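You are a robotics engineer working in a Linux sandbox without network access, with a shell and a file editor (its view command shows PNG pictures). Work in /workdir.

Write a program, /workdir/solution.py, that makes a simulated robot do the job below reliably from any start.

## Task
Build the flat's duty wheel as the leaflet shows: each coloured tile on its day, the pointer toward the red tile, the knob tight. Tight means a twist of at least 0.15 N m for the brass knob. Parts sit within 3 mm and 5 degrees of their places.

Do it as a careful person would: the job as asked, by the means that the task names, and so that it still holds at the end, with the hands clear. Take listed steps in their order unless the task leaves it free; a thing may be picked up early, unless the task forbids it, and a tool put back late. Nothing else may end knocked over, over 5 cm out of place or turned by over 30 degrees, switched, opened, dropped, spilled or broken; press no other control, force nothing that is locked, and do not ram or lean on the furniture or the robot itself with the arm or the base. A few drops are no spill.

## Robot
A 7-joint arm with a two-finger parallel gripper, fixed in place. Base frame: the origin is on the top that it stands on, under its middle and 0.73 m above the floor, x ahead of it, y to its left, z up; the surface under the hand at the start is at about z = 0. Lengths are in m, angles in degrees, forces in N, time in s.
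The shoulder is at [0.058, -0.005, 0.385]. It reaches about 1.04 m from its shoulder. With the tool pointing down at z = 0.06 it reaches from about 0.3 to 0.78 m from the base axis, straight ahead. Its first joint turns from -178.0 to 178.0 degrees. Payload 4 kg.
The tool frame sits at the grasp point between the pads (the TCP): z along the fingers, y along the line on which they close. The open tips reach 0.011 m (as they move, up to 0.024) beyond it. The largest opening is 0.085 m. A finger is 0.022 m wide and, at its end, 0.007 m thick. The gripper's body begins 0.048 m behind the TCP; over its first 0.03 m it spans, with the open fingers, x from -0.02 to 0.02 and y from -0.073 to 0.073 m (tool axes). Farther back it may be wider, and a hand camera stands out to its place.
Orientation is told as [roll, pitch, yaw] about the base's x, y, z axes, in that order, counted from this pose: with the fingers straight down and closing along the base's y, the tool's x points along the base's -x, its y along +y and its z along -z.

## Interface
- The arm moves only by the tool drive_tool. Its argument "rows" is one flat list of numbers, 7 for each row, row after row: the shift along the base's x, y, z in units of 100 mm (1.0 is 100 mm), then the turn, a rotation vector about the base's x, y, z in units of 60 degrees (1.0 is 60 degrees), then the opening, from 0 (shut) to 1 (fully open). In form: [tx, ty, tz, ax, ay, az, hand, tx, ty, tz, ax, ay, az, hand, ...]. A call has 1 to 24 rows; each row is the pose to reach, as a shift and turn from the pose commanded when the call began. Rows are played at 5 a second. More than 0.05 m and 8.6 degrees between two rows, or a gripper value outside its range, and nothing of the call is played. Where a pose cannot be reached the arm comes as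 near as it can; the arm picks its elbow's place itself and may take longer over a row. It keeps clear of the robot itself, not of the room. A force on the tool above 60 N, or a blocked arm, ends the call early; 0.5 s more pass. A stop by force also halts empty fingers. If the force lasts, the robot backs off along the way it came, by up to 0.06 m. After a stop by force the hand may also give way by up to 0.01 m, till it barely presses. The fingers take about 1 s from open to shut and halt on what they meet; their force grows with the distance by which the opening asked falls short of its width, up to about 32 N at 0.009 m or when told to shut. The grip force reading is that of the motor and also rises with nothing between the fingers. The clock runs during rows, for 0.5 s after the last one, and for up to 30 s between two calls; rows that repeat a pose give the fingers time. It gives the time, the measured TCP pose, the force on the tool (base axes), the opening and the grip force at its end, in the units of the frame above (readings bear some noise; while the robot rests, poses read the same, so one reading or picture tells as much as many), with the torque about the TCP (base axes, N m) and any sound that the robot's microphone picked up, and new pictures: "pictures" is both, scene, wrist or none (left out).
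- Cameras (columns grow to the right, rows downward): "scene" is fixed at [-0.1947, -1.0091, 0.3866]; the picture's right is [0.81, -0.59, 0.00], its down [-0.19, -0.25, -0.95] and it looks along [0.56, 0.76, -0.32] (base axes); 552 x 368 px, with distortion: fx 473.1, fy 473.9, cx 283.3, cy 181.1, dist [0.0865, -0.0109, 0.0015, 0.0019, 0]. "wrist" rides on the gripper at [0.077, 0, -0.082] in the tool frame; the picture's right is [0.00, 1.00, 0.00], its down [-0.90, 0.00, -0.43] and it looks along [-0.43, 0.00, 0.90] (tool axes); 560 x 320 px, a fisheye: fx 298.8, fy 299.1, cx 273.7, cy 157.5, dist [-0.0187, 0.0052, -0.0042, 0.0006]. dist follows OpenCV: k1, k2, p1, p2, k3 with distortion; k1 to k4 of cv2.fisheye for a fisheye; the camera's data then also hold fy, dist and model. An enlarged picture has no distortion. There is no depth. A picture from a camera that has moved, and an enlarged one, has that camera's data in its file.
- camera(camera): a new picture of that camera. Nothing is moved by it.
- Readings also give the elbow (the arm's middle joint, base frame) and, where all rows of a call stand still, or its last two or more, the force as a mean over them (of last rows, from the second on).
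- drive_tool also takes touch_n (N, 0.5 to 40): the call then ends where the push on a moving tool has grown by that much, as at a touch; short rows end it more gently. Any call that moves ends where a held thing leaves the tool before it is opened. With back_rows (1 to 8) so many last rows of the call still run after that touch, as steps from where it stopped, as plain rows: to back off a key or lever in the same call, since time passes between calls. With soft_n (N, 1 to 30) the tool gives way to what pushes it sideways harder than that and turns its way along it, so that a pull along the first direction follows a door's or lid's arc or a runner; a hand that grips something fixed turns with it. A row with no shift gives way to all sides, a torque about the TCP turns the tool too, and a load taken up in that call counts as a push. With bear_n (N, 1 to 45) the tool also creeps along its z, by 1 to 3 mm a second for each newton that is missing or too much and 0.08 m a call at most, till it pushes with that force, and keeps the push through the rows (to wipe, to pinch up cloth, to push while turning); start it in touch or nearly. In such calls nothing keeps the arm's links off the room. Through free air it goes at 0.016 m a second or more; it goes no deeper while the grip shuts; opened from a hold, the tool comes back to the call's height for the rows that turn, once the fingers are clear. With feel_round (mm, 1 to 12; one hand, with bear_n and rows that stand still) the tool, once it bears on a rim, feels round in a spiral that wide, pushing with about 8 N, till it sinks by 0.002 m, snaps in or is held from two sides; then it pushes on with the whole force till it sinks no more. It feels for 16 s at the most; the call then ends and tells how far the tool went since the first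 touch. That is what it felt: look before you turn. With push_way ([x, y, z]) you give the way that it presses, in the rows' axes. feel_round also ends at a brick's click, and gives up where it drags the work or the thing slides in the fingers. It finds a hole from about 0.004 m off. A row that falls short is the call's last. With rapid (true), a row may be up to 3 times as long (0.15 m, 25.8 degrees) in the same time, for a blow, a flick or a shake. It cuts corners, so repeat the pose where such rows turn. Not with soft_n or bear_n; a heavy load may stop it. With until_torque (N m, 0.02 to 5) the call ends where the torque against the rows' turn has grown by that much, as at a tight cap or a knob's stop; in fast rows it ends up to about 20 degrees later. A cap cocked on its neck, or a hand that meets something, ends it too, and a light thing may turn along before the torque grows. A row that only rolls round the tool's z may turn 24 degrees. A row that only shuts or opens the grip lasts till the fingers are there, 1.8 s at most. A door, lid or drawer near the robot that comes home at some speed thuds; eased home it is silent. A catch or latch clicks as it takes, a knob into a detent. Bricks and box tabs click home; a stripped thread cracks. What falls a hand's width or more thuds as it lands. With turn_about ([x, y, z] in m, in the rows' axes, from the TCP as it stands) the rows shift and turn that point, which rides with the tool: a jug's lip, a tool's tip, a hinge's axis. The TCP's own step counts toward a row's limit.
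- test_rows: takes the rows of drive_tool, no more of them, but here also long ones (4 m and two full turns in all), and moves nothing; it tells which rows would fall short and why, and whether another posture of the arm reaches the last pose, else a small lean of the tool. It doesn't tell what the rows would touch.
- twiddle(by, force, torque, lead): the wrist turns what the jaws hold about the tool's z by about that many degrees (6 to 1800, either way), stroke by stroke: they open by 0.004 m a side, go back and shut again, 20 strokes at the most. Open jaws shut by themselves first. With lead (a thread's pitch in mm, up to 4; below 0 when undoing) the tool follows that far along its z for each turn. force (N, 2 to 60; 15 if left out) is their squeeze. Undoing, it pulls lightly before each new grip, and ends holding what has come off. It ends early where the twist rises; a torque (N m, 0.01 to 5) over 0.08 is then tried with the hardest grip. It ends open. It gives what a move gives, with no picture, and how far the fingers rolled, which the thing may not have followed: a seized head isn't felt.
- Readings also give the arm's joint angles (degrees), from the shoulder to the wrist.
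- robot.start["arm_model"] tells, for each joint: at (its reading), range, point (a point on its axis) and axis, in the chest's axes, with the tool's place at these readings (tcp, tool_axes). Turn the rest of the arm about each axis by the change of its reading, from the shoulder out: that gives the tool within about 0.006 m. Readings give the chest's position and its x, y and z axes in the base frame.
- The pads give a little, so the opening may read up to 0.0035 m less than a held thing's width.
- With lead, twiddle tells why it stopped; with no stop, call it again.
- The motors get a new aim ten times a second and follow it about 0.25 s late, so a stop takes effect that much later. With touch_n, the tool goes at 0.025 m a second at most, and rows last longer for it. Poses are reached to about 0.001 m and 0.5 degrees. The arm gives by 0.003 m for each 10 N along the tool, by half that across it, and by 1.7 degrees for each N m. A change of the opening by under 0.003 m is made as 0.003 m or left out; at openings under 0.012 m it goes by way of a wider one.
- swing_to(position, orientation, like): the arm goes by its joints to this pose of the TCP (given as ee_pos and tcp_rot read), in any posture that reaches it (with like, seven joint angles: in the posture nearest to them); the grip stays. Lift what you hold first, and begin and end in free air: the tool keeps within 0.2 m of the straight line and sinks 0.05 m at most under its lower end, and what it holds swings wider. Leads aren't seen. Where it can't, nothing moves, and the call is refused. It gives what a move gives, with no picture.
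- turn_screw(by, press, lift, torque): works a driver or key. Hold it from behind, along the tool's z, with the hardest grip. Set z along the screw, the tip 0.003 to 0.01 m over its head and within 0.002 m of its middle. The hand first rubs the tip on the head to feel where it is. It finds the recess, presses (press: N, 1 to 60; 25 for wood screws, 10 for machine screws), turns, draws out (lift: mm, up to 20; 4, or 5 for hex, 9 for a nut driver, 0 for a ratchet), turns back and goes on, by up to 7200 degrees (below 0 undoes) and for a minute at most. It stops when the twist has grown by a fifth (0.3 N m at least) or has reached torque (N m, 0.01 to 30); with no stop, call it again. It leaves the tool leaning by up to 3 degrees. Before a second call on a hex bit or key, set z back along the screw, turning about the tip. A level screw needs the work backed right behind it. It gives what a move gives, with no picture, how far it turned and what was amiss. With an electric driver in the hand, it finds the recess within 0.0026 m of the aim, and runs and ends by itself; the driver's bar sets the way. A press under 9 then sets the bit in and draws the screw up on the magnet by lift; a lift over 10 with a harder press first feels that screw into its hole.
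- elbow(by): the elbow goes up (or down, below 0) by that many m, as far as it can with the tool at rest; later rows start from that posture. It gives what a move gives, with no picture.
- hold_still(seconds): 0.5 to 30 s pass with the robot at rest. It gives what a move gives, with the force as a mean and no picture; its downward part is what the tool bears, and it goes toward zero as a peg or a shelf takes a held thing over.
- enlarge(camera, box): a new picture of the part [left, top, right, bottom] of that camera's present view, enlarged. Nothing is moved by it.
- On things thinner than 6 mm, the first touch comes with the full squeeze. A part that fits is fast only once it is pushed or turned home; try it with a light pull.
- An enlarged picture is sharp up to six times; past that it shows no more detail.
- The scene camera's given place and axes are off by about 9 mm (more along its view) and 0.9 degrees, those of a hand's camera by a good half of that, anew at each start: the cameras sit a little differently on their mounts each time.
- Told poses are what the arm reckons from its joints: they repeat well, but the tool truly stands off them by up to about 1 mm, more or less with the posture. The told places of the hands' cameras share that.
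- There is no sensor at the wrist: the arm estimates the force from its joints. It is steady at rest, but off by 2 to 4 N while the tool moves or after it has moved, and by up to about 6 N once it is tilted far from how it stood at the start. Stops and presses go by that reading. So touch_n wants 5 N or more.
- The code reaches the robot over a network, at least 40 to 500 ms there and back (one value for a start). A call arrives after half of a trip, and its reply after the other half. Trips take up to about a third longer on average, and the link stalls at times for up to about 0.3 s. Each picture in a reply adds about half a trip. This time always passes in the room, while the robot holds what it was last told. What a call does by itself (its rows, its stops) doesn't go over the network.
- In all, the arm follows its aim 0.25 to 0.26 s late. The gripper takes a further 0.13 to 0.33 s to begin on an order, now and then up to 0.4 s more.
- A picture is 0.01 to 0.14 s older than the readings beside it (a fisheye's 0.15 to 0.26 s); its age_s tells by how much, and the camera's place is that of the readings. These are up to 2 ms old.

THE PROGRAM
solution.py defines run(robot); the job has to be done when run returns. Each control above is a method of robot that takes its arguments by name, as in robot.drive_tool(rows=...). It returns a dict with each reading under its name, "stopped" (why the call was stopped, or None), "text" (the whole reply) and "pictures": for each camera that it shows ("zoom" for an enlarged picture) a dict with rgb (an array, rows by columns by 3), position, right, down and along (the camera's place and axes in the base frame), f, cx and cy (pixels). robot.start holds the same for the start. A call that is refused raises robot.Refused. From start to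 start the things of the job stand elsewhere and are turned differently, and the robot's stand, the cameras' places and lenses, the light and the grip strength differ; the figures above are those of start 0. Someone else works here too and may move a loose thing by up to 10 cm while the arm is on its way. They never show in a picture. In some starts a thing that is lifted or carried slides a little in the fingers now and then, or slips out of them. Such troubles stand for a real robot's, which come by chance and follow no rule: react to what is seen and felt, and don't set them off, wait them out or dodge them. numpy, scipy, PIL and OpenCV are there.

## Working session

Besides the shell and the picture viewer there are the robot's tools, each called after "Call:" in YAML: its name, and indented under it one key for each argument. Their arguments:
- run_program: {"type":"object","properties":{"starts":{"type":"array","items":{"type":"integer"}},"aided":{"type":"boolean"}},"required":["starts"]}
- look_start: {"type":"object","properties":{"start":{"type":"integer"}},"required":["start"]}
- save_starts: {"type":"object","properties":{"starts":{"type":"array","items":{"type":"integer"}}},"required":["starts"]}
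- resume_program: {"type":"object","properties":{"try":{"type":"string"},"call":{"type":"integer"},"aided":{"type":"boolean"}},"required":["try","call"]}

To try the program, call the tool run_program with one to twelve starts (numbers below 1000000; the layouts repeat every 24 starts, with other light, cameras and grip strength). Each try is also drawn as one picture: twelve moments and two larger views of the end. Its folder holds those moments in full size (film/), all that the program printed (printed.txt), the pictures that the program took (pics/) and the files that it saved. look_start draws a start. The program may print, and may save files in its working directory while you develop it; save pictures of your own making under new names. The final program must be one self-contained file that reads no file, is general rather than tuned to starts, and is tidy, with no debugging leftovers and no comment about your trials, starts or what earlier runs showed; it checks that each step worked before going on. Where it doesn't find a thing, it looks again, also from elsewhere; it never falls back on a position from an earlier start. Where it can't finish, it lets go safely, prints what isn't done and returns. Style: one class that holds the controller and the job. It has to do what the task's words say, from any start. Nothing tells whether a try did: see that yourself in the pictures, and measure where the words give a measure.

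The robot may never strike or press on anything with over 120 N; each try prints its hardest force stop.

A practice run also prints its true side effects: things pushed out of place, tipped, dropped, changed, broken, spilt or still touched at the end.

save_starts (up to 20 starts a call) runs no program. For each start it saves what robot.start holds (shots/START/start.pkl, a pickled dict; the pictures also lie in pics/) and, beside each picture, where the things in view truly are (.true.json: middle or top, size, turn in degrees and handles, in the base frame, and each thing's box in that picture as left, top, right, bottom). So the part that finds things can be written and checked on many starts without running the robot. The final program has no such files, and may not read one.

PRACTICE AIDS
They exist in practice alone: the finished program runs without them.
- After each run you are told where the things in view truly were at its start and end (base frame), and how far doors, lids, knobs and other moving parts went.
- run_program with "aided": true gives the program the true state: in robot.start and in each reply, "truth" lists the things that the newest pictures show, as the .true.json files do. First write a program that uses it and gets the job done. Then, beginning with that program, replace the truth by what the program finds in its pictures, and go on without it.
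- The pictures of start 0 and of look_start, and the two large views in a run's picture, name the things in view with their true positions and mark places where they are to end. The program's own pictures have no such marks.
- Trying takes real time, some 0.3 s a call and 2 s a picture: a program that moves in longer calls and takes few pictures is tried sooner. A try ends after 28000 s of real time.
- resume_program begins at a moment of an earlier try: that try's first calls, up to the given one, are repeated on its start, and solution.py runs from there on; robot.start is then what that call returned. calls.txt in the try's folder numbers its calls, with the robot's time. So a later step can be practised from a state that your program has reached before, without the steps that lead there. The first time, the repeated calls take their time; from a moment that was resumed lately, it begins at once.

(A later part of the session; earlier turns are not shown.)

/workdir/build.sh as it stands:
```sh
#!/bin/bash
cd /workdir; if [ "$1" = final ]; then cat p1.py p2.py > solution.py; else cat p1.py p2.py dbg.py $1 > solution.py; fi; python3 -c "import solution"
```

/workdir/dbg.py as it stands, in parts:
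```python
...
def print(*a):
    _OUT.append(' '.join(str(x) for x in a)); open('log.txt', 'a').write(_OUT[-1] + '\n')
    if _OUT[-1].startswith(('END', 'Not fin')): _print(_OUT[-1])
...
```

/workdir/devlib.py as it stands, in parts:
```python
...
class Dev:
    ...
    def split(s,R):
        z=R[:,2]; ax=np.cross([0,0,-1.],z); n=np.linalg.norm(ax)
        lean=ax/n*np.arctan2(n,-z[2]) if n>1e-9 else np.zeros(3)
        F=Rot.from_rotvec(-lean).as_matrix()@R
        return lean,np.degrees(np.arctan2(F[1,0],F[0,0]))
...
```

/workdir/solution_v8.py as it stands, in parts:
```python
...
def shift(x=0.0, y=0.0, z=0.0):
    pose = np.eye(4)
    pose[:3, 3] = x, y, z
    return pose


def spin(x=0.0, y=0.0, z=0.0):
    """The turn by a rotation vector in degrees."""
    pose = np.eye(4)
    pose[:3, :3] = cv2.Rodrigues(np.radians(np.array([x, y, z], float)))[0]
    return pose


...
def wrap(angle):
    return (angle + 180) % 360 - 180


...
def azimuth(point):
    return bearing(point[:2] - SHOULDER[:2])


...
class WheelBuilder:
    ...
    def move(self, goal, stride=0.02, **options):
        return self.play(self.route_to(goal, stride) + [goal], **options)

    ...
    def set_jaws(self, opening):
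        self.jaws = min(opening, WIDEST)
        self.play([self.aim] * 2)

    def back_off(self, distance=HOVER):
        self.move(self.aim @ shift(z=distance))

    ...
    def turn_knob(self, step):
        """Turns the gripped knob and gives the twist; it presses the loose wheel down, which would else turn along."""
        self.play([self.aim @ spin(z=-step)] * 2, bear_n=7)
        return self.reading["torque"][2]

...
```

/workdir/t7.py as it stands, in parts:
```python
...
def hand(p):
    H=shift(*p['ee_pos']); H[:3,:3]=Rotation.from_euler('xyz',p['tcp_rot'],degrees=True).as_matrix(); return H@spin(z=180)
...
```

Call:
run_program:
  starts: [125,126,127,128,129,130,131,132,133,134,135,136]

```text
start 125: the program ran to its end; ended at 616 s after 239 calls; force stops 0; side effects: none; picture: runs/049_start125/film.png
truly, at the start (base frame, m): red duty tile middle [0.38, -0.525, 0.016], turned -82.0 degrees; blue duty tile middle [0.295, 0.091, 0.016], turned 119.0 degrees; white duty tile middle [0.281, -0.654, 0.016], turned 138.0 degrees; green duty tile middle [0.38, -0.125, 0.016], turned -76.0 degrees; orange duty tile middle [0.476, 0.015, 0.013], turned -48.0 degrees; purple duty tile middle [0.285, -0.525, 0.016], turned -99.0 degrees; yellow duty tile middle [0.285, -0.125, 0.016], turned -87.0 degrees; wooden collar middle [0.185, -0.125, 0.017], turned -90.0 degrees; black pointer middle [0.195, -0.642, 0.023], turned -180.0 degrees; brass knob middle [0.185, -0.015, 0.021], turned -90.0 degrees; duty wheel base middle [0.309, -0.325, 0.037], turned -90.0 degrees; grey craft mat middle [0.295, -0.325, 0.009], turned -90.0 degrees
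truly, at the end (base frame, m): red duty tile middle [0.364, -0.324, 0.034], turned -89.0 degrees; blue duty tile middle [0.339, -0.379, 0.034], turned -141.0 degrees; white duty tile middle [0.28, -0.394, 0.034], turned 168.0 degrees; green duty tile middle [0.232, -0.356, 0.034], turned 117.0 degrees; orange duty tile middle [0.232, -0.296, 0.034], turned 65.0 degrees; purple duty tile middle [0.278, -0.257, 0.034], turned 14.0 degrees; yellow duty tile middle [0.338, -0.27, 0.034], turned -37.0 degrees; wooden collar middle [0.295, -0.325, 0.035], turned -92.0 degrees; black pointer middle [0.311, -0.326, 0.049], turned -90.0 degrees; brass knob middle [0.295, -0.325, 0.067], turned -166.0 degrees; duty wheel base middle [0.308, -0.325, 0.037], turned -89.0 degrees; grey craft mat middle [0.295, -0.325, 0.009], turned -90.0 degrees; duty wheel leaflet middle [0.628, -0.316, 0.133], turned -76.0 degrees

start 126: the program ran to its end; ended at 605 s after 236 calls; force stops 0; side effects: none; picture: runs/049_start126/film.png
truly, at the start (base frame, m): red duty tile middle [0.41, -0.491, 0.016], turned -37.0 degrees; blue duty tile middle [0.316, 0.146, 0.016], turned -172.0 degrees; white duty tile middle [0.344, -0.598, 0.016], turned 72.0 degrees; green duty tile middle [0.418, -0.068, 0.016], turned -144.0 degrees; orange duty tile middle [0.385, 0.039, 0.016], turned -133.0 degrees; purple duty tile middle [0.285, -0.475, 0.016], turned -99.0 degrees; yellow duty tile middle [0.285, -0.075, 0.016], turned -87.0 degrees; wooden collar middle [0.122, -0.305, 0.015], turned -28.0 degrees; black pointer middle [0.195, -0.592, 0.023], turned -180.0 degrees; brass knob middle [0.185, 0.035, 0.021], turned -90.0 degrees; duty wheel base middle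 [0.309, -0.275, 0.037], turned -90.0 degrees; grey craft mat middle [0.295, -0.275, 0.009], turned -90.0 degrees
truly, at the end (base frame, m): red duty tile middle [0.365, -0.275, 0.034], turned -90.0 degrees; blue duty tile middle [0.339, -0.329, 0.034], turned -141.0 degrees; white duty tile middle [0.28, -0.342, 0.034], turned 167.0 degrees; green duty tile middle [0.233, -0.305, 0.034], turned 115.0 degrees; orange duty tile middle [0.233, -0.244, 0.034], turned 64.0 degrees; purple duty tile middle [0.28, -0.207, 0.034], turned 13.0 degrees; yellow duty tile middle [0.339, -0.22, 0.034], turned -39.0 degrees; wooden collar middle [0.296, -0.275, 0.035], turned -76.0 degrees; black pointer middle [0.312, -0.274, 0.049], turned -90.0 degrees; brass knob middle [0.296, -0.275, 0.067], turned -147.0 degrees; duty wheel base middle [0.309, -0.275, 0.037], turned -90.0 degrees; grey craft mat middle [0.295, -0.275, 0.009], turned -90.0 degrees; duty wheel leaflet middle [0.633, -0.346, 0.133], turned -77.0 degrees

start 127: the program ran to its end; ended at 579 s after 220 calls; force stops 0; side effects: none; picture: runs/049_start127/film.png
truly, at the start (base frame, m): red duty tile middle [0.38, -0.525, 0.016], turned -82.0 degrees; blue duty tile middle [0.306, 0.067, 0.016], turned -14.0 degrees; white duty tile middle [0.446, -0.675, 0.016], turned -99.0 degrees; green duty tile middle [0.449, -0.121, 0.016], turned 115.0 degrees; orange duty tile middle [0.434, 0.077, 0.016], turned 149.0 degrees; purple duty tile middle [0.285, -0.525, 0.016], turned -99.0 degrees; yellow duty tile middle [0.304, -0.119, 0.016], turned 23.0 degrees; wooden collar middle [0.126, -0.408, 0.016], turned 128.0 degrees; black pointer middle [0.195, -0.642, 0.023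], turned -180.0 degrees; brass knob middle [0.185, -0.015, 0.021], turned -90.0 degrees; duty wheel base middle [0.309, -0.325, 0.037], turned -90.0 degrees; grey craft mat middle [0.295, -0.325, 0.009], turned -90.0 degrees
truly, at the end (base frame, m): red duty tile middle [0.365, -0.326, 0.034], turned -90.0 degrees; blue duty tile middle [0.339, -0.381, 0.034], turned -141.0 degrees; white duty tile middle [0.28, -0.394, 0.034], turned 167.0 degrees; green duty tile middle [0.233, -0.356, 0.034], turned 116.0 degrees; orange duty tile middle [0.233, -0.295, 0.034], turned 64.0 degrees; purple duty tile middle [0.28, -0.258, 0.034], turned 13.0 degrees; yellow duty tile middle [0.339, -0.271, 0.034], turned -39.0 degrees; wooden collar middle [0.296, -0.326, 0.035], turned 112.0 degrees; black pointer middle [0.312, -0.326, 0.049], turned -91.0 degrees; brass knob middle [0.295, -0.326, 0.067], turned -134.0 degrees; duty wheel base middle [0.309, -0.326, 0.037], turned -90.0 degrees; grey craft mat middle [0.295, -0.325, 0.009], turned -90.0 degrees; duty wheel leaflet middle [0.628, -0.316, 0.133], turned -93.0 degrees

start 128: the program ran to its end; ended at 840 s after 442 calls; force stops 0; side effects: none; picture: runs/049_start128/film.png
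truly, at the start (base frame, m): red duty tile middle [0.411, -0.515, 0.016], turned 137.0 degrees; blue duty tile middle [0.288, -0.016, 0.016], turned -40.0 degrees; white duty tile middle [0.418, -0.627, 0.016], turned -83.0 degrees; green duty tile middle [0.38, -0.125, 0.016], turned -76.0 degrees; orange duty tile middle [0.423, 0.059, 0.016], turned -27.0 degrees; purple duty tile middle [0.285, -0.525, 0.016], turned -99.0 degrees; yellow duty tile middle [0.285, -0.125, 0.016], turned -87.0 degrees; wooden collar middle [0.067, -0.325, 0.009], turned 113.0 degrees; black pointer middle [0.195, -0.642, 0.023], turned -180.0 degrees; brass knob middle [0.185, -0.015, 0.021], turned -90.0 degrees; duty wheel base middle [0.309, -0.325, 0.037], turned -90.0 degrees; grey craft mat middle [0.295, -0.325, 0.009], turned -90.0 degrees
truly, at the end (base frame, m): red duty tile middle [0.365, -0.326, 0.034], turned -89.0 degrees; blue duty tile middle [0.34, -0.381, 0.034], turned -141.0 degrees; white duty tile middle [0.281, -0.395, 0.034], turned 168.0 degrees; green duty tile middle [0.233, -0.358, 0.034], turned 117.0 degrees; orange duty tile middle [0.232, -0.298, 0.034], turned 66.0 degrees; purple duty tile middle [0.279, -0.259, 0.034], turned 14.0 degrees; yellow duty tile middle [0.338, -0.272, 0.034], turned -37.0 degrees; wooden collar middle [0.296, -0.327, 0.035], turned 149.0 degrees; black pointer middle [0.313, -0.328, 0.049], turned -91.0 degrees; brass knob middle [0.296, -0.327, 0.067], turned -133.0 degrees; duty wheel base middle [0.309, -0.327, 0.037], turned -89.0 degrees; grey craft mat middle [0.295, -0.325, 0.009], turned -90.0 degrees; duty wheel leaflet middle [0.611, -0.34, 0.133], turned -89.0 degrees

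start 129: the program ran to its end; ended at 751 s after 312 calls; force stops 0; side effects: none; picture: runs/049_start129/film.png
truly, at the start (base frame, m): red duty tile middle [0.681, -0.077, 0.016], turned -79.0 degrees; blue duty tile middle [0.243, 0.195, 0.016], turned 148.0 degrees; white duty tile middle [0.653, -0.254, 0.016], turned 151.0 degrees; green duty tile middle [0.426, 0.206, 0.016], turned -134.0 degrees; orange duty tile middle [0.291, 0.322, 0.016], turned 37.0 degrees; purple duty tile middle [0.573, -0.17, 0.016], turned -54.0 degrees; yellow duty tile middle [0.327, 0.137, 0.016], turned -149.0 degrees; wooden collar middle [0.368, -0.181, 0.017], turned 3.0 degrees; black pointer middle [0.592, -0.316, 0.023], turned -135.0 degrees; brass knob middle [0.141, 0.12, 0.021], turned -45.0 degrees; duty wheel base middle [0.448, -0.012, 0.037], turned -45.0 degrees; grey craft mat middle [0.438, -0.021, 0.009], turned -45.0 degrees
truly, at the end (base frame, m): red duty tile middle [0.49, 0.027, 0.034], turned -45.0 degrees; blue duty tile middle [0.51, -0.03, 0.034], turned -96.0 degrees; white duty tile middle [0.477, -0.081, 0.034], turned -148.0 degrees; green duty tile middle [0.417, -0.088, 0.034], turned 161.0 degrees; orange duty tile middle [0.374, -0.045, 0.034], turned 110.0 degrees; purple duty tile middle [0.381, 0.015, 0.034], turned 58.0 degrees; yellow duty tile middle [0.432, 0.047, 0.034], turned 6.0 degrees; wooden collar middle [0.44, -0.023, 0.035], turned 36.0 degrees; black pointer middle [0.452, -0.011, 0.049], turned -45.0 degrees; brass knob middle [0.44, -0.022, 0.067], turned 22.0 degrees; duty wheel base middle [0.45, -0.013, 0.037], turned -45.0 degrees; grey craft mat middle [0.439, -0.021, 0.009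], turned -45.0 degrees; duty wheel leaflet middle [0.682, 0.225, 0.133], turned -39.0 degrees

start 130: the program ran to its end; ended at 557 s after 236 calls; force stops 0; side effects: none; picture: runs/049_start130/film.png
truly, at the start (base frame, m): red duty tile middle [0.366, -0.535, 0.016], turned 90.0 degrees; blue duty tile middle [0.307, 0.044, 0.016], turned 160.0 degrees; white duty tile middle [0.142, -0.685, 0.016], turned -88.0 degrees; green duty tile middle [0.424, -0.129, 0.016], turned -3.0 degrees; orange duty tile middle [0.407, 0.074, 0.016], turned -91.0 degrees; purple duty tile middle [0.285, -0.525, 0.016], turned -99.0 degrees; yellow duty tile middle [0.285, -0.125, 0.016], turned -87.0 degrees; wooden collar middle [0.185, -0.125, 0.017], turned -90.0 degrees; black pointer middle [0.195, -0.642, 0.023], turned 180.0 degrees; brass knob middle [0.185, -0.015, 0.021], turned -90.0 degrees; duty wheel leaflet middle [0.617, -0.391, 0.133], turned -82.0 degrees; duty wheel base middle [0.309, -0.325, 0.037], turned -90.0 degrees; grey craft mat middle [0.295, -0.325, 0.009], turned -90.0 degrees
truly, at the end (base frame, m): red duty tile middle [0.365, -0.326, 0.034], turned -90.0 degrees; blue duty tile middle [0.339, -0.38, 0.034], turned -141.0 degrees; white duty tile middle [0.279, -0.394, 0.034], turned 167.0 degrees; green duty tile middle [0.232, -0.356, 0.034], turned 116.0 degrees; orange duty tile middle [0.232, -0.295, 0.034], turned 64.0 degrees; purple duty tile middle [0.279, -0.258, 0.034], turned 13.0 degrees; yellow duty tile middle [0.339, -0.271, 0.034], turned -39.0 degrees; wooden collar middle [0.295, -0.326, 0.035], turned -98.0 degrees; black pointer middle [0.311, -0.325, 0.049], turned -90.0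 degrees; brass knob middle [0.295, -0.326, 0.067], turned -134.0 degrees; duty wheel base middle [0.308, -0.326, 0.037], turned -90.0 degrees; grey craft mat middle [0.295, -0.325, 0.009], turned -90.0 degrees; duty wheel leaflet middle [0.617, -0.391, 0.133], turned -82.0 degrees

start 131: the program ran to its end; ended at 636 s after 286 calls; force stops 0; side effects: none; picture: runs/049_start131/film.png
truly, at the start (base frame, m): red duty tile middle [0.364, -0.526, 0.016], turned 98.0 degrees; blue duty tile middle [0.289, 0.104, 0.014], turned 114.0 degrees; white duty tile middle [0.318, -0.685, 0.016], turned 10.0 degrees; green duty tile middle [0.38, -0.125, 0.016], turned -76.0 degrees; orange duty tile middle [0.455, 0.04, 0.016], turned -161.0 degrees; purple duty tile middle [0.285, -0.525, 0.016], turned -99.0 degrees; yellow duty tile middle [0.286, -0.145, 0.016], turned -104.0 degrees; wooden collar middle [0.185, -0.125, 0.017], turned -90.0 degrees; black pointer middle [0.195, -0.642, 0.023], turned -180.0 degrees; brass knob middle [0.185, -0.015, 0.021], turned -90.0 degrees
truly, at the end (base frame, m): red duty tile middle [0.365, -0.325, 0.034], turned -90.0 degrees; blue duty tile middle [0.339, -0.38, 0.034], turned -141.0 degrees; white duty tile middle [0.28, -0.394, 0.034], turned 167.0 degrees; green duty tile middle [0.233, -0.356, 0.034], turned 116.0 degrees; orange duty tile middle [0.232, -0.295, 0.034], turned 64.0 degrees; purple duty tile middle [0.279, -0.258, 0.034], turned 13.0 degrees; yellow duty tile middle [0.339, -0.271, 0.034], turned -38.0 degrees; wooden collar middle [0.296, -0.326, 0.035], turned -107.0 degrees; black pointer middle [0.312, -0.326, 0.049], turned -90.0 degrees; brass knob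 middle [0.295, -0.326, 0.067], turned -138.0 degrees; duty wheel base middle [0.309, -0.326, 0.037], turned -90.0 degrees; grey craft mat middle [0.295, -0.325, 0.009], turned -90.0 degrees; duty wheel leaflet middle [0.613, -0.306, 0.133], turned -93.0 degrees

start 132: the program ran to its end; ended at 693 s after 317 calls; force stops 0; side effects: none; picture: runs/049_start132/film.png
truly, at the start (base frame, m): red duty tile middle [0.437, -0.476, 0.016], turned 167.0 degrees; blue duty tile middle [0.375, 0.107, 0.016], turned -89.0 degrees; white duty tile middle [0.333, -0.652, 0.016], turned 66.0 degrees; green duty tile middle [0.391, -0.096, 0.016], turned 84.0 degrees; orange duty tile middle [0.452, 0.087, 0.016], turned -96.0 degrees; purple duty tile middle [0.285, -0.475, 0.016], turned -99.0 degrees; yellow duty tile middle [0.285, -0.075, 0.016], turned -87.0 degrees; wooden collar middle [0.185, -0.075, 0.017], turned -90.0 degrees; black pointer middle [0.195, -0.592, 0.023], turned -180.0 degrees; brass knob middle [0.185, 0.035, 0.021], turned -90.0 degrees; duty wheel leaflet middle [0.635, -0.218, 0.133], turned -96.0 degrees; duty wheel base middle [0.309, -0.275, 0.037], turned -90.0 degrees; grey craft mat middle [0.295, -0.275, 0.009], turned -90.0 degrees
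truly, at the end (base frame, m): red duty tile middle [0.365, -0.275, 0.034], turned -90.0 degrees; blue duty tile middle [0.339, -0.33, 0.034], turned -142.0 degrees; white duty tile middle [0.279, -0.344, 0.034], turned 167.0 degrees; green duty tile middle [0.232, -0.306, 0.034], turned 116.0 degrees; orange duty tile middle [0.232, -0.245, 0.034], turned 64.0 degrees; purple duty tile middle [0.279, -0.208, 0.034], turned 13.0 degrees; yellow duty tile middle [0.338, -0.221, 0.034], turned -38.0 degrees; wooden collar middle [0.295, -0.276, 0.035], turned -98.0 degrees; black pointer middle [0.311, -0.275, 0.049], turned -90.0 degrees; brass knob middle [0.295, -0.275, 0.067], turned -129.0 degrees; duty wheel base middle [0.308, -0.275, 0.037], turned -90.0 degrees; grey craft mat middle [0.295, -0.275, 0.009], turned -90.0 degrees; duty wheel leaflet middle [0.635, -0.218, 0.133], turned -96.0 degrees

start 133: the program ran to its end; ended at 802 s after 392 calls; force stops 0; side effects: none; picture: runs/049_start133/film.png
truly, at the start (base frame, m): red duty tile middle [0.418, -0.523, 0.016], turned 141.0 degrees; blue duty tile middle [0.285, 0.005, 0.016], turned -102.0 degrees; white duty tile middle [0.452, -0.622, 0.016], turned -25.0 degrees; green duty tile middle [0.431, -0.138, 0.016], turned 17.0 degrees; orange duty tile middle [0.472, 0.041, 0.013], turned 147.0 degrees; purple duty tile middle [0.285, -0.525, 0.016], turned -99.0 degrees; yellow duty tile middle [0.289, -0.148, 0.016], turned 100.0 degrees; wooden collar middle [0.185, -0.125, 0.017], turned -90.0 degrees; black pointer middle [0.195, -0.642, 0.023], turned -180.0 degrees; brass knob middle [0.185, -0.015, 0.021], turned -90.0 degrees; duty wheel base middle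 [0.309, -0.325, 0.037], turned -90.0 degrees; grey craft mat middle [0.295, -0.325, 0.009], turned -90.0 degrees; duty wheel leaflet middle [0.634, -0.342, 0.133], turned -85.0 degrees
truly, at the end (base frame, m): red duty tile middle [0.367, -0.316, 0.034], turned -84.0 degrees; blue duty tile middle [0.347, -0.373, 0.034], turned -135.0 degrees; white duty tile middle [0.289, -0.392, 0.034], turned 174.0 degrees; green duty tile middle [0.238, -0.36, 0.034], turned 122.0 degrees; orange duty tile middle [0.232, -0.3, 0.034], turned 71.0 degrees; purple duty tile middle [0.275, -0.257, 0.034], turned 18.0 degrees; yellow duty tile middle [0.336, -0.264, 0.034], turned -33.0 degrees; wooden collar middle [0.298, -0.324, 0.035], turned -91.0 degrees; black pointer middle [0.314, -0.322, 0.049], turned -86.0 degrees; brass knob middle [0.298, -0.323, 0.067], turned -125.0 degrees; duty wheel base middle [0.311, -0.322, 0.037], turned -84.0 degrees; grey craft mat middle [0.296, -0.325, 0.009], turned -90.0 degrees; duty wheel leaflet middle [0.634, -0.342, 0.133], turned -85.0 degrees

start 134: the program ran to its end; ended at 563 s after 232 calls; force stops 0; side effects: none; picture: runs/049_start134/film.png
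truly, at the start (base frame, m): red duty tile middle [0.441, -0.53, 0.016], turned -117.0 degrees; blue duty tile middle [0.285, 0.005, 0.016], turned -102.0 degrees; white duty tile middle [0.301, -0.696, 0.016], turned 82.0 degrees; green duty tile middle [0.464, -0.144, 0.015], turned -87.0 degrees; orange duty tile middle [0.373, 0.047, 0.016], turned 89.0 degrees; purple duty tile middle [0.285, -0.525, 0.016], turned -99.0 degrees; yellow duty tile middle [0.285, -0.125, 0.016], turned -87.0 degrees; wooden collar middle [0.185, -0.125, 0.017], turned -90.0 degrees; black pointer middle [0.195, -0.642, 0.023], turned -180.0 degrees; brass knob middle [0.185, -0.015, 0.021], turned -90.0 degrees; duty wheel base middle [0.309, -0.325, 0.037], turned -90.0 degrees; grey craft mat middle [0.295, -0.325, 0.009], turned -90.0 degrees
truly, at the end (base frame, m): red duty tile middle [0.365, -0.326, 0.034], turned -90.0 degrees; blue duty tile middle [0.339, -0.38, 0.034], turned -142.0 degrees; white duty tile middle [0.279, -0.394, 0.034], turned 167.0 degrees; green duty tile middle [0.232, -0.356, 0.034], turned 115.0 degrees; orange duty tile middle [0.233, -0.295, 0.034], turned 64.0 degrees; purple duty tile middle [0.28, -0.258, 0.034], turned 13.0 degrees; yellow duty tile middle [0.339, -0.271, 0.034], turned -38.0 degrees; wooden collar middle [0.295, -0.326, 0.035], turned -96.0 degrees; black pointer middle [0.313, -0.326, 0.049], turned -90.0 degrees; brass knob middle [0.295, -0.326, 0.067], turned -134.0 degrees; duty wheel base middle [0.309, -0.326, 0.037], turned -90.0 degrees; grey craft mat middle [0.295, -0.325, 0.009], turned -90.0 degrees; duty wheel leaflet middle [0.63, -0.261, 0.133], turned -82.0 degrees

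start 135: the program ran to its end; ended at 685 s after 309 calls; force stops 0; side effects: none; picture: runs/049_start135/film.png
truly, at the start (base frame, m): red duty tile middle [0.423, -0.474, 0.016], turned -43.0 degrees; blue duty tile middle [0.314, 0.145, 0.016], turned -105.0 degrees; white duty tile middle [0.331, -0.65, 0.016], turned 18.0 degrees; green duty tile middle [0.414, -0.099, 0.016], turned 93.0 degrees; orange duty tile middle [0.451, 0.045, 0.016], turned -176.0 degrees; purple duty tile middle [0.285, -0.475, 0.016], turned -99.0 degrees; yellow duty tile middle [0.285, -0.075, 0.016], turned -87.0 degrees; wooden collar middle [0.132, -0.289, 0.017], turned 153.0 degrees; black pointer middle [0.195, -0.592, 0.023], turned -180.0 degrees; brass knob middle [0.185, 0.035, 0.021], turned -90.0 degrees; duty wheel base middle [0.309, -0.275, 0.037], turned -90.0 degrees; grey craft mat middle [0.295, -0.275, 0.009], turned -90.0 degrees; duty wheel leaflet middle [0.632, -0.271, 0.133], turned -77.0 degrees
truly, at the end (base frame, m): red duty tile middle [0.365, -0.278, 0.034], turned -90.0 degrees; blue duty tile middle [0.338, -0.332, 0.034], turned -142.0 degrees; white duty tile middle [0.279, -0.345, 0.034], turned 166.0 degrees; green duty tile middle [0.232, -0.307, 0.034], turned 115.0 degrees; orange duty tile middle [0.233, -0.246, 0.034], turned 64.0 degrees; purple duty tile middle [0.28, -0.209, 0.034], turned 13.0 degrees; yellow duty tile middle [0.339, -0.223, 0.034], turned -39.0 degrees; wooden collar middle [0.296, -0.277, 0.035], turned 102.0 degrees; black pointer middle [0.312, -0.277, 0.049], turned -91.0 degrees; brass knob middle [0.295, -0.277, 0.067], turned -89.0 degrees; duty wheel base middle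 [0.309, -0.277, 0.037], turned -91.0 degrees; grey craft mat middle [0.295, -0.275, 0.009], turned -90.0 degrees; duty wheel leaflet middle [0.632, -0.271, 0.133], turned -77.0 degrees
truly, parts that move: pizza box lid flap turns from 90 (shut) to 0 (open) degrees: 0 at the start, 0 to 0 on the way, 0 at the end

start 136: the program ran to its end; ended at 544 s after 224 calls; force stops 0; side effects: none; picture: runs/049_start136/film.png
truly, at the start (base frame, m): red duty tile middle [0.415, -0.483, 0.016], turned 121.0 degrees; blue duty tile middle [0.285, 0.055, 0.016], turned -102.0 degrees; white duty tile middle [0.272, -0.566, 0.016], turned 114.0 degrees; green duty tile middle [0.436, -0.059, 0.016], turned 5.0 degrees; orange duty tile middle [0.401, 0.029, 0.016], turned 22.0 degrees; purple duty tile middle [0.297, -0.454, 0.016], turned -151.0 degrees; yellow duty tile middle [0.285, -0.075, 0.016], turned -87.0 degrees; wooden collar middle [0.185, -0.075, 0.017], turned -90.0 degrees; black pointer middle [0.195, -0.592, 0.023], turned 180.0 degrees; brass knob middle [0.185, 0.035, 0.021], turned -90.0 degrees; duty wheel base middle [0.309, -0.275, 0.037], turned -90.0 degrees; grey craft mat middle [0.295, -0.275, 0.009], turned -90.0 degrees; duty wheel leaflet middle [0.619, -0.205, 0.133], turned -95.0 degrees
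truly, at the end (base frame, m): red duty tile middle [0.364, -0.276, 0.034], turned -90.0 degrees; blue duty tile middle [0.338, -0.33, 0.034], turned -141.0 degrees; white duty tile middle [0.279, -0.344, 0.034], turned 167.0 degrees; green duty tile middle [0.232, -0.307, 0.034], turned 116.0 degrees; orange duty tile middle [0.232, -0.245, 0.034], turned 65.0 degrees; purple duty tile middle [0.278, -0.208, 0.034], turned 13.0 degrees; yellow duty tile middle [0.338, -0.221, 0.034], turned -38.0 degrees; wooden collar middle [0.295, -0.276, 0.035], turned -110.0 degrees; black pointer middle [0.311, -0.276, 0.049], turned -90.0 degrees; brass knob middle [0.294, -0.276, 0.067], turned -149.0 degrees; duty wheel base middle [0.308, -0.276, 0.037], turned -90.0 degrees; grey craft mat middle [0.295, -0.275, 0.009], turned -90.0 degrees; duty wheel leaflet middle [0.619, -0.205, 0.133], turned -95.0 degrees
```

```bash
cd /workdir; python3 - <<'EOF'
import numpy as np
E={125:"364 -324 -89 339 -379 -141 280 -394 168 232 -356 117 232 -296 65 278 -257 14 338 -270 -37 295 -325 0 311 -326 -90 295 -325 0 308 -325 -89",
126:"365 -275 -90 339 -329 -141 280 -342 167 233 -305 115 233 -244 64 280 -207 13 339 -220 -39 296 -275 0 312 -274 -90 296 -275 0 309 -275 -90",
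127:"365 -326 -90 339 -381 -141 280 -394 167 233 -356 116 233 -295 64 280 -258 13 339 -271 -39 296 -326 0 312 -326 -91 295 -326 0 309 -326 -90",
128:"365 -326 -89 340 -381 -141 281 -395 168 233 -358 117 232 -298 66 279 -259 14 338 -272 -37 296 -327 0 313 -328 -91 296 -327 0 309 -327 -89",
129:"490 27 -45 510 -30 -96 477 -81 -148 417 -88 161 374 -45 110 381 15 58 432 47 6 440 -23 0 452 -11 -45 440 -22 0 450 -13 -45",
130:"365 -326 -90 339 -380 -141 279 -394 167 232 -356 116 232 -295 64 279 -258 13 339 -271 -39 295 -326 0 311 -325 -90 295 -326 0 308 -326 -90",
131:"365 -325 -90 339 -380 -141 280 -394 167 233 -356 116 232 -295 64 279 -258 13 339 -271 -38 296 -326 0 312 -326 -90 295 -326 0 309 -326 -90",
132:"365 -275 -90 339 -330 -142 279 -344 167 232 -306 116 232 -245 64 279 -208 13 338 -221 -38 295 -276 0 311 -275 -90 295 -275 0 308 -275 -90",
133:"367 -316 -84 347 -373 -135 289 -392 174 238 -360 122 232 -300 71 275 -257 18 336 -264 -33 298 -324 0 314 -322 -86 298 -323 0 311 -322 -84",
134:"365 -326 -90 339 -380 -142 279 -394 167 232 -356 115 233 -295 64 280 -258 13 339 -271 -38 295 -326 0 313 -326 -90 295 -326 0 309 -326 -90",
135:"365 -278 -90 338 -332 -142 279 -345 166 232 -307 115 233 -246 64 280 -209 13 339 -223 -39 296 -277 0 312 -277 -91 295 -277 0 309 -277 -91",
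136:"364 -276 -90 338 -330 -141 279 -344 167 232 -307 116 232 -245 65 278 -208 13 338 -221 -38 295 -276 0 311 -276 -90 294 -276 0 308 -276 -90"}
u=lambda a:np.array([np.cos(np.radians(a)),np.sin(np.radians(a))])
for s,t in E.items():
    v=np.array(t.split(),float).reshape(-1,3); y=v[10,2]+90; c=v[10,:2]-13.5*u(y)
    want=[c+69.6*u(y-d*360/7) for d in range(7)]+[c,c+17*u(y),c]
    d=np.linalg.norm(v[:10,:2]-want,axis=1)
    a=[(v[k,2]+90-y+k*360/7+180)%360-180 for k in range(7)]
    print(s,'worst mm %.1f'%d.max(),'tiles deg %.1f'%np.abs(a).max(),'pointer deg',v[8,2]+90-y)
EOF
for s in $(seq 125 136); do L=$(grep -n twiddle runs/049_start$s/calls.txt | tail -1 | cut -d: -f1); echo "$s [$(cat runs/049_start$s/printed.txt)] tw$(grep -c twiddle runs/049_start$s/calls.txt) at $L: $(tail -n +$L runs/049_start$s/calls.txt | awk '{printf "%s", substr($4,1,1)}' | python3 -c "
import sys,itertools
print(' '.join(k+str(len(list(g))) for k,g in itertools.groupby(sys.stdin.read())))")"; done
```

```text
125 worst mm 1.2 tiles deg 0.6 pointer deg -1.0
126 worst mm 1.1 tiles deg 0.7 pointer deg 0.0
127 worst mm 0.8 tiles deg 0.4 pointer deg -1.0
128 worst mm 1.2 tiles deg 0.7 pointer deg -2.0
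129 worst mm 0.9 tiles deg 0.7 pointer deg 0.0
130 worst mm 1.3 tiles deg 0.4 pointer deg 0.0
131 worst mm 1.1 tiles deg 0.6 pointer deg 0.0
132 worst mm 1.3 tiles deg 0.6 pointer deg 0.0
133 worst mm 1.2 tiles deg 0.9 pointer deg -2.0
134 worst mm 1.0 tiles deg 0.7 pointer deg 0.0
135 worst mm 1.3 tiles deg 1.1 pointer deg 0.0
136 worst mm 1.0 tiles deg 0.7 pointer deg 0.0
125 [] tw3 at 203: t1 d2 e2 d1 e1 d28 e1 d1
126 [] tw3 at 196: t1 d2 e2 d1 e1 d32 e1 d1
127 [] tw3 at 182: t1 d2 e2 d1 e1 d30 e1 d1
128 [] tw3 at 198: t1 d2 e2 d1 e1 d31 e1 d1 e1 d29 e1 d41 e1 d40 e1 d1 e1 d6 e1 d1 e1 d51 e1 d26 e1 d1
129 [] tw3 at 271: t1 d2 e2 d1 e1 d33 e1 d1
130 [] tw3 at 196: t1 d2 e2 d1 e1 d32 e1 d1
131 [] tw3 at 245: t1 d2 e2 d1 e1 d33 e1 d1
132 [] tw3 at 192: t1 d2 e2 d1 e1 d21 e1 d1 e1 d40 e1 d1 e1 d6 e1 d1 e1 d41 e1 d1
133 [] tw3 at 209: t1 d2 e2 d1 e1 d28 e1 d1 e1 d41 e1 d40 e1 d1 e1 d6 e1 d1 e1 d50 e1 d1
134 [] tw3 at 193: t1 d2 e2 d1 e1 d31 e1 d1
135 [] tw3 at 267: t1 d2 e2 d1 e1 d34 e1 d1
136 [] tw3 at 184: t1 d2 e2 d1 e1 d32 e1 d1
```

View /workdir/runs/049_start133/film.png

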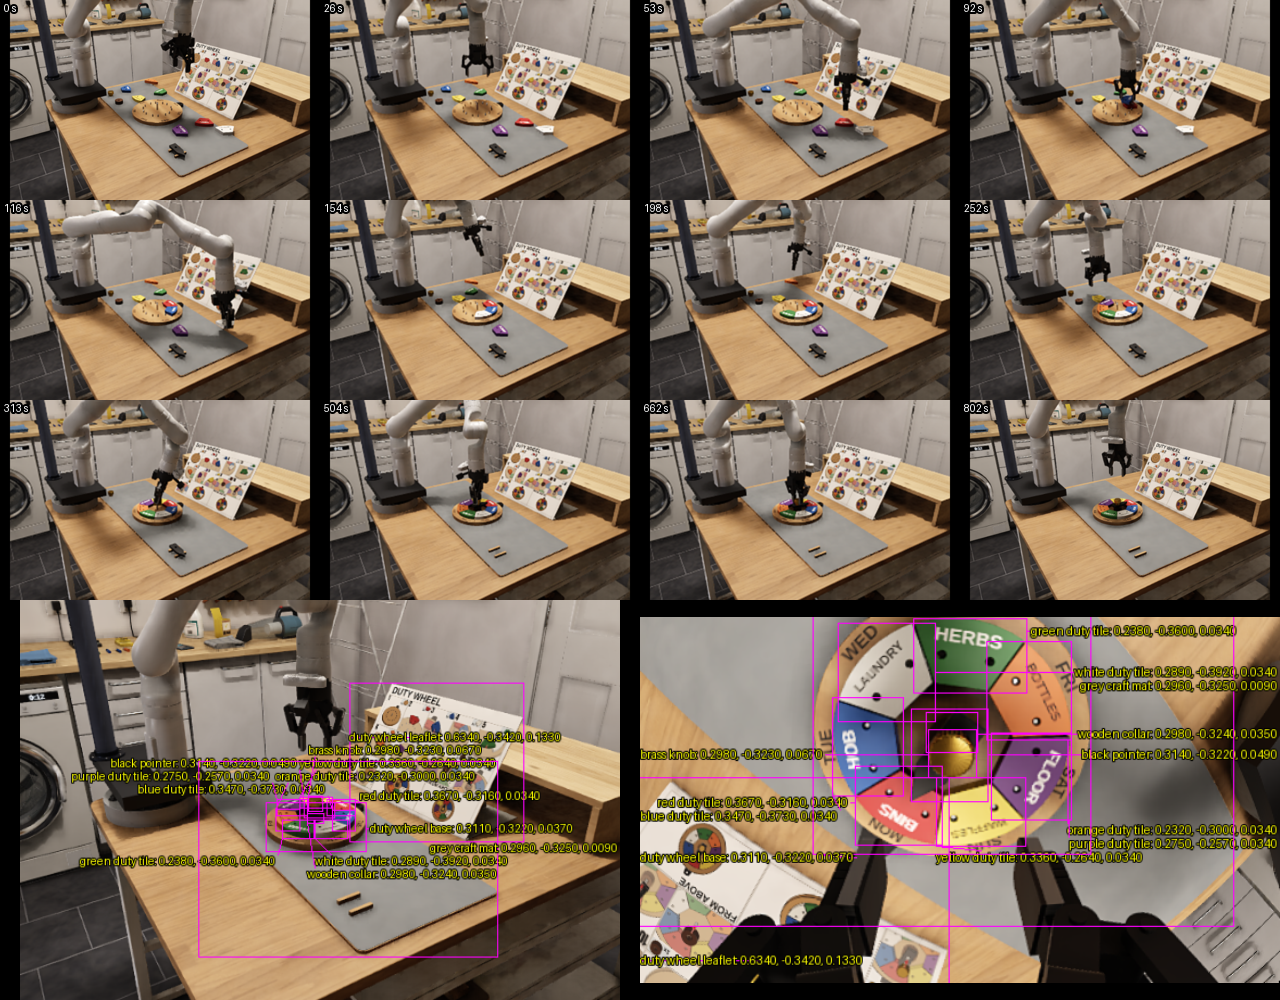

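```bash
cd /workdir; cat > gauge.py <<'EOF'

def run(robot):
    r = robot.hold_still(seconds=.5); r['pictures'] = robot.camera(camera='wrist')['pictures']; robot.start = r
    b = WheelBuilder(robot)
    def truth():
        T = {}
        for cam in ('scene', 'wrist'):
            T.update({t['name'][-4:]: t for t in robot.camera(camera=cam)['truth']})
            if 'knob' in T and 'base' in T: return T
    def rel():
        T = truth(); return T['knob']['yaw'] - T['base']['yaw']
    T = truth(); y0 = T['knob']['yaw'] - T['base']['yaw']
    spot = np.array([*T['knob']['centre'][:2], .0875])
    goal = shift(*spot) @ spin(z=azimuth(spot))
    def grip():
        b.jaws = .048; b.move(goal @ shift(z=.03), .03); b.move(goal, .005, touch_n=8); b.set_jaws(.02)
    for attempt in range(4):
        grip()
        for i in range(8):
            for k in range(4): b.turn_knob(-2)
            back = wrap(rel() - y0)
            if back > 28 or b.hand[2, 3] < .083: break
        if back > 28 and b.hand[2, 3] > .085: break
        b.set_jaws(.048); b.back_off(.03)
    else:
        print('STUCK', back)
    for i in range(30):
        t = b.turn_knob(2); a = wrap(rel() - y0); print('GAUGE', a, t)
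        if a <= -1 or b.hand[2, 3] < .082: break
    b.set_jaws(.048); b.back_off()
    print('END')
EOF
cat > gauge_sum.py <<'EOF'
import sys,glob,numpy as np
for d in sorted(glob.glob('runs/0[5-9]*')):
    try: G=np.array([l.split()[1:] for l in open(d+'/log.txt') if l.startswith('GAUGE')],float)
    except OSError: continue
    if len(G)<5: print(d,'no data'); continue
    a,t=G.T; fits=[]
    for end in np.arange(-2,26,.5):
        rise=.037*np.clip(end-a,0,None); base=(t-rise).mean(); fits.append((np.std(t-rise-base),end,base))
    sd,end,base=min(fits)
    print(d[5:],'past end %.1f deg -> %.2f Nm (sd %.2f) | last'%(end,.037*end,sd),' '.join('%d:%.2f'%(x,y-base) for x,y in G[-7:]))
EOF
./build.sh gauge.py
```

```text
(no output)
```

Call:
resume_program:
  try: "049_start128"
  call: 442
  aided: true

```text
start 128: the program ran to its end; ended at 896 s after 72 calls; force stops 0; side effects: none; picture: runs/050_start128/film.png
truly, at the start (base frame, m): red duty tile middle [0.411, -0.515, 0.016], turned 137.0 degrees; blue duty tile middle [0.288, -0.016, 0.016], turned -40.0 degrees; white duty tile middle [0.418, -0.627, 0.016], turned -83.0 degrees; green duty tile middle [0.38, -0.125, 0.016], turned -76.0 degrees; orange duty tile middle [0.423, 0.059, 0.016], turned -27.0 degrees; purple duty tile middle [0.285, -0.525, 0.016], turned -99.0 degrees; yellow duty tile middle [0.285, -0.125, 0.016], turned -87.0 degrees; wooden collar middle [0.067, -0.325, 0.009], turned 113.0 degrees; black pointer middle [0.195, -0.642, 0.023], turned -180.0 degrees; brass knob middle [0.185, -0.015, 0.021], turned -90.0 degrees; duty wheel base middle [0.309, -0.325, 0.037], turned -90.0 degrees; grey craft mat middle [0.295, -0.325, 0.009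], turned -90.0 degrees
truly, at the end (base frame, m): red duty tile middle [0.365, -0.327, 0.034], turned -89.0 degrees; blue duty tile middle [0.34, -0.381, 0.034], turned -141.0 degrees; white duty tile middle [0.281, -0.396, 0.034], turned 168.0 degrees; green duty tile middle [0.234, -0.359, 0.034], turned 117.0 degrees; orange duty tile middle [0.232, -0.298, 0.034], turned 66.0 degrees; purple duty tile middle [0.28, -0.26, 0.034], turned 14.0 degrees; yellow duty tile middle [0.339, -0.272, 0.034], turned -38.0 degrees; wooden collar middle [0.296, -0.328, 0.035], turned 149.0 degrees; black pointer middle [0.313, -0.329, 0.049], turned -92.0 degrees; brass knob middle [0.296, -0.327, 0.067], turned -134.0 degrees; duty wheel base middle [0.309, -0.327, 0.037], turned -89.0 degrees; grey craft mat middle [0.295, -0.325, 0.009], turned -90.0 degrees; duty wheel leaflet middle [0.611, -0.34, 0.133], turned -89.0 degrees
END
```

```bash
cd /workdir; cp solution_v8.py solution.py; python3 gauge_sum.py; grep -h "GAUGE\|STUCK" runs/050_*/log.txt | tr '\n' ' '
```

```text
050_start128 past end 8.5 deg -> 0.31 Nm (sd 0.12) | last 4:0.33 3:0.33 2:0.13 1:0.28 0:0.25 0:0.24 -1:0.06
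GAUGE 31.0 0.04 GAUGE 29.0 0.02 GAUGE 27.0 0.05 GAUGE 25.0 0.14 GAUGE 23.0 0.13 GAUGE 21.0 0.37 GAUGE 19.0 0.26 GAUGE 17.0 0.22 GAUGE 15.0 0.17 GAUGE 13.0 0.22 GAUGE 12.0 0.19 GAUGE 10.0 0.28 GAUGE 8.0 0.18 GAUGE 7.0 0.41 GAUGE 6.0 0.35 GAUGE 4.0 0.5 GAUGE 3.0 0.5 GAUGE 2.0 0.3 GAUGE 1.0 0.45 GAUGE 0.0 0.42 GAUGE 0.0 0.41 GAUGE -1.0 0.23 
```

```bash
cd /workdir && ./build.sh gauge.py
```

```text
(no output)
```

Call:
resume_program:
  try: "049_start133"
  call: 392
  aided: true

```text
start 133: the program ran to its end; ended at 854 s after 54 calls; force stops 0; side effects: none; picture: runs/051_start133/film.png
truly, at the start (base frame, m): red duty tile middle [0.418, -0.523, 0.016], turned 141.0 degrees; blue duty tile middle [0.285, 0.005, 0.016], turned -102.0 degrees; white duty tile middle [0.452, -0.622, 0.016], turned -25.0 degrees; green duty tile middle [0.431, -0.138, 0.016], turned 17.0 degrees; orange duty tile middle [0.472, 0.041, 0.013], turned 147.0 degrees; purple duty tile middle [0.285, -0.525, 0.016], turned -99.0 degrees; yellow duty tile middle [0.289, -0.148, 0.016], turned 100.0 degrees; wooden collar middle [0.185, -0.125, 0.017], turned -90.0 degrees; black pointer middle [0.195, -0.642, 0.023], turned -180.0 degrees; brass knob middle [0.185, -0.015, 0.021], turned -90.0 degrees; duty wheel base middle [0.309, -0.325, 0.037], turned -90.0 degrees; grey craft mat middle [0.295, -0.325, 0.009], turned -90.0 degrees; duty wheel leaflet middle [0.634, -0.342, 0.133], turned -85.0 degrees
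truly, at the end (base frame, m): red duty tile middle [0.367, -0.311, 0.034], turned -79.0 degrees; blue duty tile middle [0.35, -0.37, 0.034], turned -131.0 degrees; white duty tile middle [0.295, -0.393, 0.034], turned 178.0 degrees; green duty tile middle [0.241, -0.364, 0.034], turned 126.0 degrees; orange duty tile middle [0.231, -0.304, 0.034], turned 75.0 degrees; purple duty tile middle [0.271, -0.259, 0.034], turned 23.0 degrees; yellow duty tile middle [0.332, -0.262, 0.034], turned -28.0 degrees; wooden collar middle [0.298, -0.323, 0.035], turned -89.0 degrees; black pointer middle [0.315, -0.322, 0.049], turned -84.0 degrees; brass knob middle [0.298, -0.323, 0.067], turned -122.0 degrees; duty wheel base middle [0.312, -0.321, 0.037], turned -80.0 degrees; grey craft mat middle [0.296, -0.325, 0.009], turned -90.0 degrees; duty wheel leaflet middle [0.634, -0.342, 0.133], turned -85.0 degrees; brown potting mat middle [0.32, -0.325, -0.266], turned -90.0 degrees
END
```

Call:
resume_program:
  try: "049_start132"
  call: 317
  aided: true

```text
start 132: the program ran to its end; ended at 743 s after 55 calls; force stops 0; side effects: none; picture: runs/052_start132/film.png
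truly, at the start (base frame, m): red duty tile middle [0.437, -0.476, 0.016], turned 167.0 degrees; blue duty tile middle [0.375, 0.107, 0.016], turned -89.0 degrees; white duty tile middle [0.333, -0.652, 0.016], turned 66.0 degrees; green duty tile middle [0.391, -0.096, 0.016], turned 84.0 degrees; orange duty tile middle [0.452, 0.087, 0.016], turned -96.0 degrees; purple duty tile middle [0.285, -0.475, 0.016], turned -99.0 degrees; yellow duty tile middle [0.285, -0.075, 0.016], turned -87.0 degrees; wooden collar middle [0.185, -0.075, 0.017], turned -90.0 degrees; black pointer middle [0.195, -0.592, 0.023], turned -180.0 degrees; brass knob middle [0.185, 0.035, 0.021], turned -90.0 degrees; duty wheel leaflet middle [0.635, -0.218, 0.133], turned -96.0 degrees; duty wheel base middle [0.309, -0.275, 0.037], turned -90.0 degrees; grey craft mat middle [0.295, -0.275, 0.009], turned -90.0 degrees
truly, at the end (base frame, m): red duty tile middle [0.365, -0.276, 0.034], turned -91.0 degrees; blue duty tile middle [0.338, -0.331, 0.034], turned -143.0 degrees; white duty tile middle [0.279, -0.343, 0.034], turned 166.0 degrees; green duty tile middle [0.232, -0.305, 0.034], turned 115.0 degrees; orange duty tile middle [0.233, -0.244, 0.034], turned 63.0 degrees; purple duty tile middle [0.281, -0.207, 0.034], turned 12.0 degrees; yellow duty tile middle [0.34, -0.221, 0.034], turned -39.0 degrees; wooden collar middle [0.296, -0.275, 0.035], turned -99.0 degrees; black pointer middle [0.312, -0.275, 0.049], turned -91.0 degrees; brass knob middle [0.296, -0.275, 0.067], turned -131.0 degrees; duty wheel base middle [0.309, -0.275, 0.037], turned -91.0 degrees; grey craft mat middle [0.295, -0.275, 0.009], turned -90.0 degrees; duty wheel leaflet middle [0.635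, -0.218, 0.133], turned -96.0 degrees
END
```

Call:
resume_program:
  try: "049_start129"
  call: 312
  aided: true

```text
start 129: the program ran to its end; ended at 819 s after 67 calls; force stops 0; side effects: none; picture: runs/053_start129/film.png
truly, at the start (base frame, m): red duty tile middle [0.681, -0.077, 0.016], turned -79.0 degrees; blue duty tile middle [0.243, 0.195, 0.016], turned 148.0 degrees; white duty tile middle [0.653, -0.254, 0.016], turned 151.0 degrees; green duty tile middle [0.426, 0.206, 0.016], turned -134.0 degrees; orange duty tile middle [0.291, 0.322, 0.016], turned 37.0 degrees; purple duty tile middle [0.573, -0.17, 0.016], turned -54.0 degrees; yellow duty tile middle [0.327, 0.137, 0.016], turned -149.0 degrees; wooden collar middle [0.368, -0.181, 0.017], turned 3.0 degrees; black pointer middle [0.592, -0.316, 0.023], turned -135.0 degrees; brass knob middle [0.141, 0.12, 0.021], turned -45.0 degrees; duty wheel base middle [0.448, -0.012, 0.037], turned -45.0 degrees; grey craft mat middle [0.438, -0.021, 0.009], turned -45.0 degrees
truly, at the end (base frame, m): red duty tile middle [0.49, 0.027, 0.034], turned -45.0 degrees; blue duty tile middle [0.51, -0.03, 0.034], turned -96.0 degrees; white duty tile middle [0.477, -0.081, 0.034], turned -148.0 degrees; green duty tile middle [0.418, -0.088, 0.034], turned 161.0 degrees; orange duty tile middle [0.375, -0.045, 0.034], turned 110.0 degrees; purple duty tile middle [0.382, 0.015, 0.034], turned 58.0 degrees; yellow duty tile middle [0.433, 0.047, 0.034], turned 6.0 degrees; wooden collar middle [0.441, -0.023, 0.035], turned 36.0 degrees; black pointer middle [0.452, -0.011, 0.049], turned -45.0 degrees; brass knob middle [0.441, -0.022, 0.067], turned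 20.0 degrees; duty wheel base middle [0.45, -0.013, 0.037], turned -45.0 degrees; grey craft mat middle [0.439, -0.021, 0.009], turned -45.0 degrees; duty wheel leaflet middle [0.682, 0.225, 0.133], turned -39.0 degrees
END
```

Call:
resume_program:
  try: "049_start135"
  call: 309
  aided: true

```text
start 135: the program ran to its end; ended at 747 s after 80 calls; force stops 0; side effects: none; picture: runs/054_start135/film.png
truly, at the start (base frame, m): red duty tile middle [0.423, -0.474, 0.016], turned -43.0 degrees; blue duty tile middle [0.314, 0.145, 0.016], turned -105.0 degrees; white duty tile middle [0.331, -0.65, 0.016], turned 18.0 degrees; green duty tile middle [0.414, -0.099, 0.016], turned 93.0 degrees; orange duty tile middle [0.451, 0.045, 0.016], turned -176.0 degrees; purple duty tile middle [0.285, -0.475, 0.016], turned -99.0 degrees; yellow duty tile middle [0.285, -0.075, 0.016], turned -87.0 degrees; wooden collar middle [0.132, -0.289, 0.017], turned 153.0 degrees; black pointer middle [0.195, -0.592, 0.023], turned -180.0 degrees; brass knob middle [0.185, 0.035, 0.021], turned -90.0 degrees; duty wheel base middle [0.309, -0.275, 0.037], turned -90.0 degrees; grey craft mat middle [0.295, -0.275, 0.009], turned -90.0 degrees; duty wheel leaflet middle [0.632, -0.271, 0.133], turned -77.0 degrees
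truly, at the end (base frame, m): red duty tile middle [0.365, -0.274, 0.034], turned -87.0 degrees; blue duty tile middle [0.342, -0.33, 0.034], turned -137.0 degrees; white duty tile middle [0.283, -0.347, 0.034], turned 170.0 degrees; green duty tile middle [0.234, -0.311, 0.034], turned 119.0 degrees; orange duty tile middle [0.231, -0.251, 0.034], turned 67.0 degrees; purple duty tile middle [0.276, -0.211, 0.034], turned 16.0 degrees; yellow duty tile middle [0.336, -0.221, 0.034], turned -35.0 degrees; wooden collar middle [0.296, -0.278, 0.035], turned 103.0 degrees; black pointer middle [0.313, -0.277, 0.049], turned -91.0 degrees; brass knob middle [0.295, -0.278, 0.067], turned -85.0 degrees; duty wheel base middle [0.309, -0.277, 0.037], turned -87.0 degrees; grey craft mat middle [0.295, -0.275, 0.009], turned -90.0 degrees; duty wheel leaflet middle [0.632, -0.271, 0.133], turned -77.0 degrees; pizza box lid flap middle [0.3, -0.59, -0.13], turned to 0.0 degrees (shut 90.0, open 0.0); brown potting mat middle [0.32, -0.275, -0.266], turned -90.0 degrees
truly, parts that move: pizza box lid flap turns from 90 (shut) to 0 (open) degrees: 0 at the start, 0 to 0 on the way, 0 at the end
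END
```

```bash
cd /workdir; cp solution_v8.py solution.py; python3 gauge_sum.py
```

```text
050_start128 past end 8.5 deg -> 0.31 Nm (sd 0.12) | last 4:0.33 3:0.33 2:0.13 1:0.28 0:0.25 0:0.24 -1:0.06
051_start133 past end 4.0 deg -> 0.15 Nm (sd 0.10) | last 7:0.09 5:0.09 4:-0.14 3:0.00 2:0.13 0:0.04 -1:0.31
052_start132 past end 4.0 deg -> 0.15 Nm (sd 0.05) | last 9:0.06 8:-0.08 6:0.06 4:-0.12 2:0.07 1:0.13 -1:0.29
053_start129 past end 6.0 deg -> 0.22 Nm (sd 0.12) | last 8:0.29 6:-0.15 4:0.34 3:0.10 1:0.04 0:0.22 -2:0.24
054_start135 past end 9.0 deg -> 0.33 Nm (sd 0.14) | last 0:0.24 0:0.28 0:0.24 0:0.36 0:0.57 0:0.57 0:0.48
```

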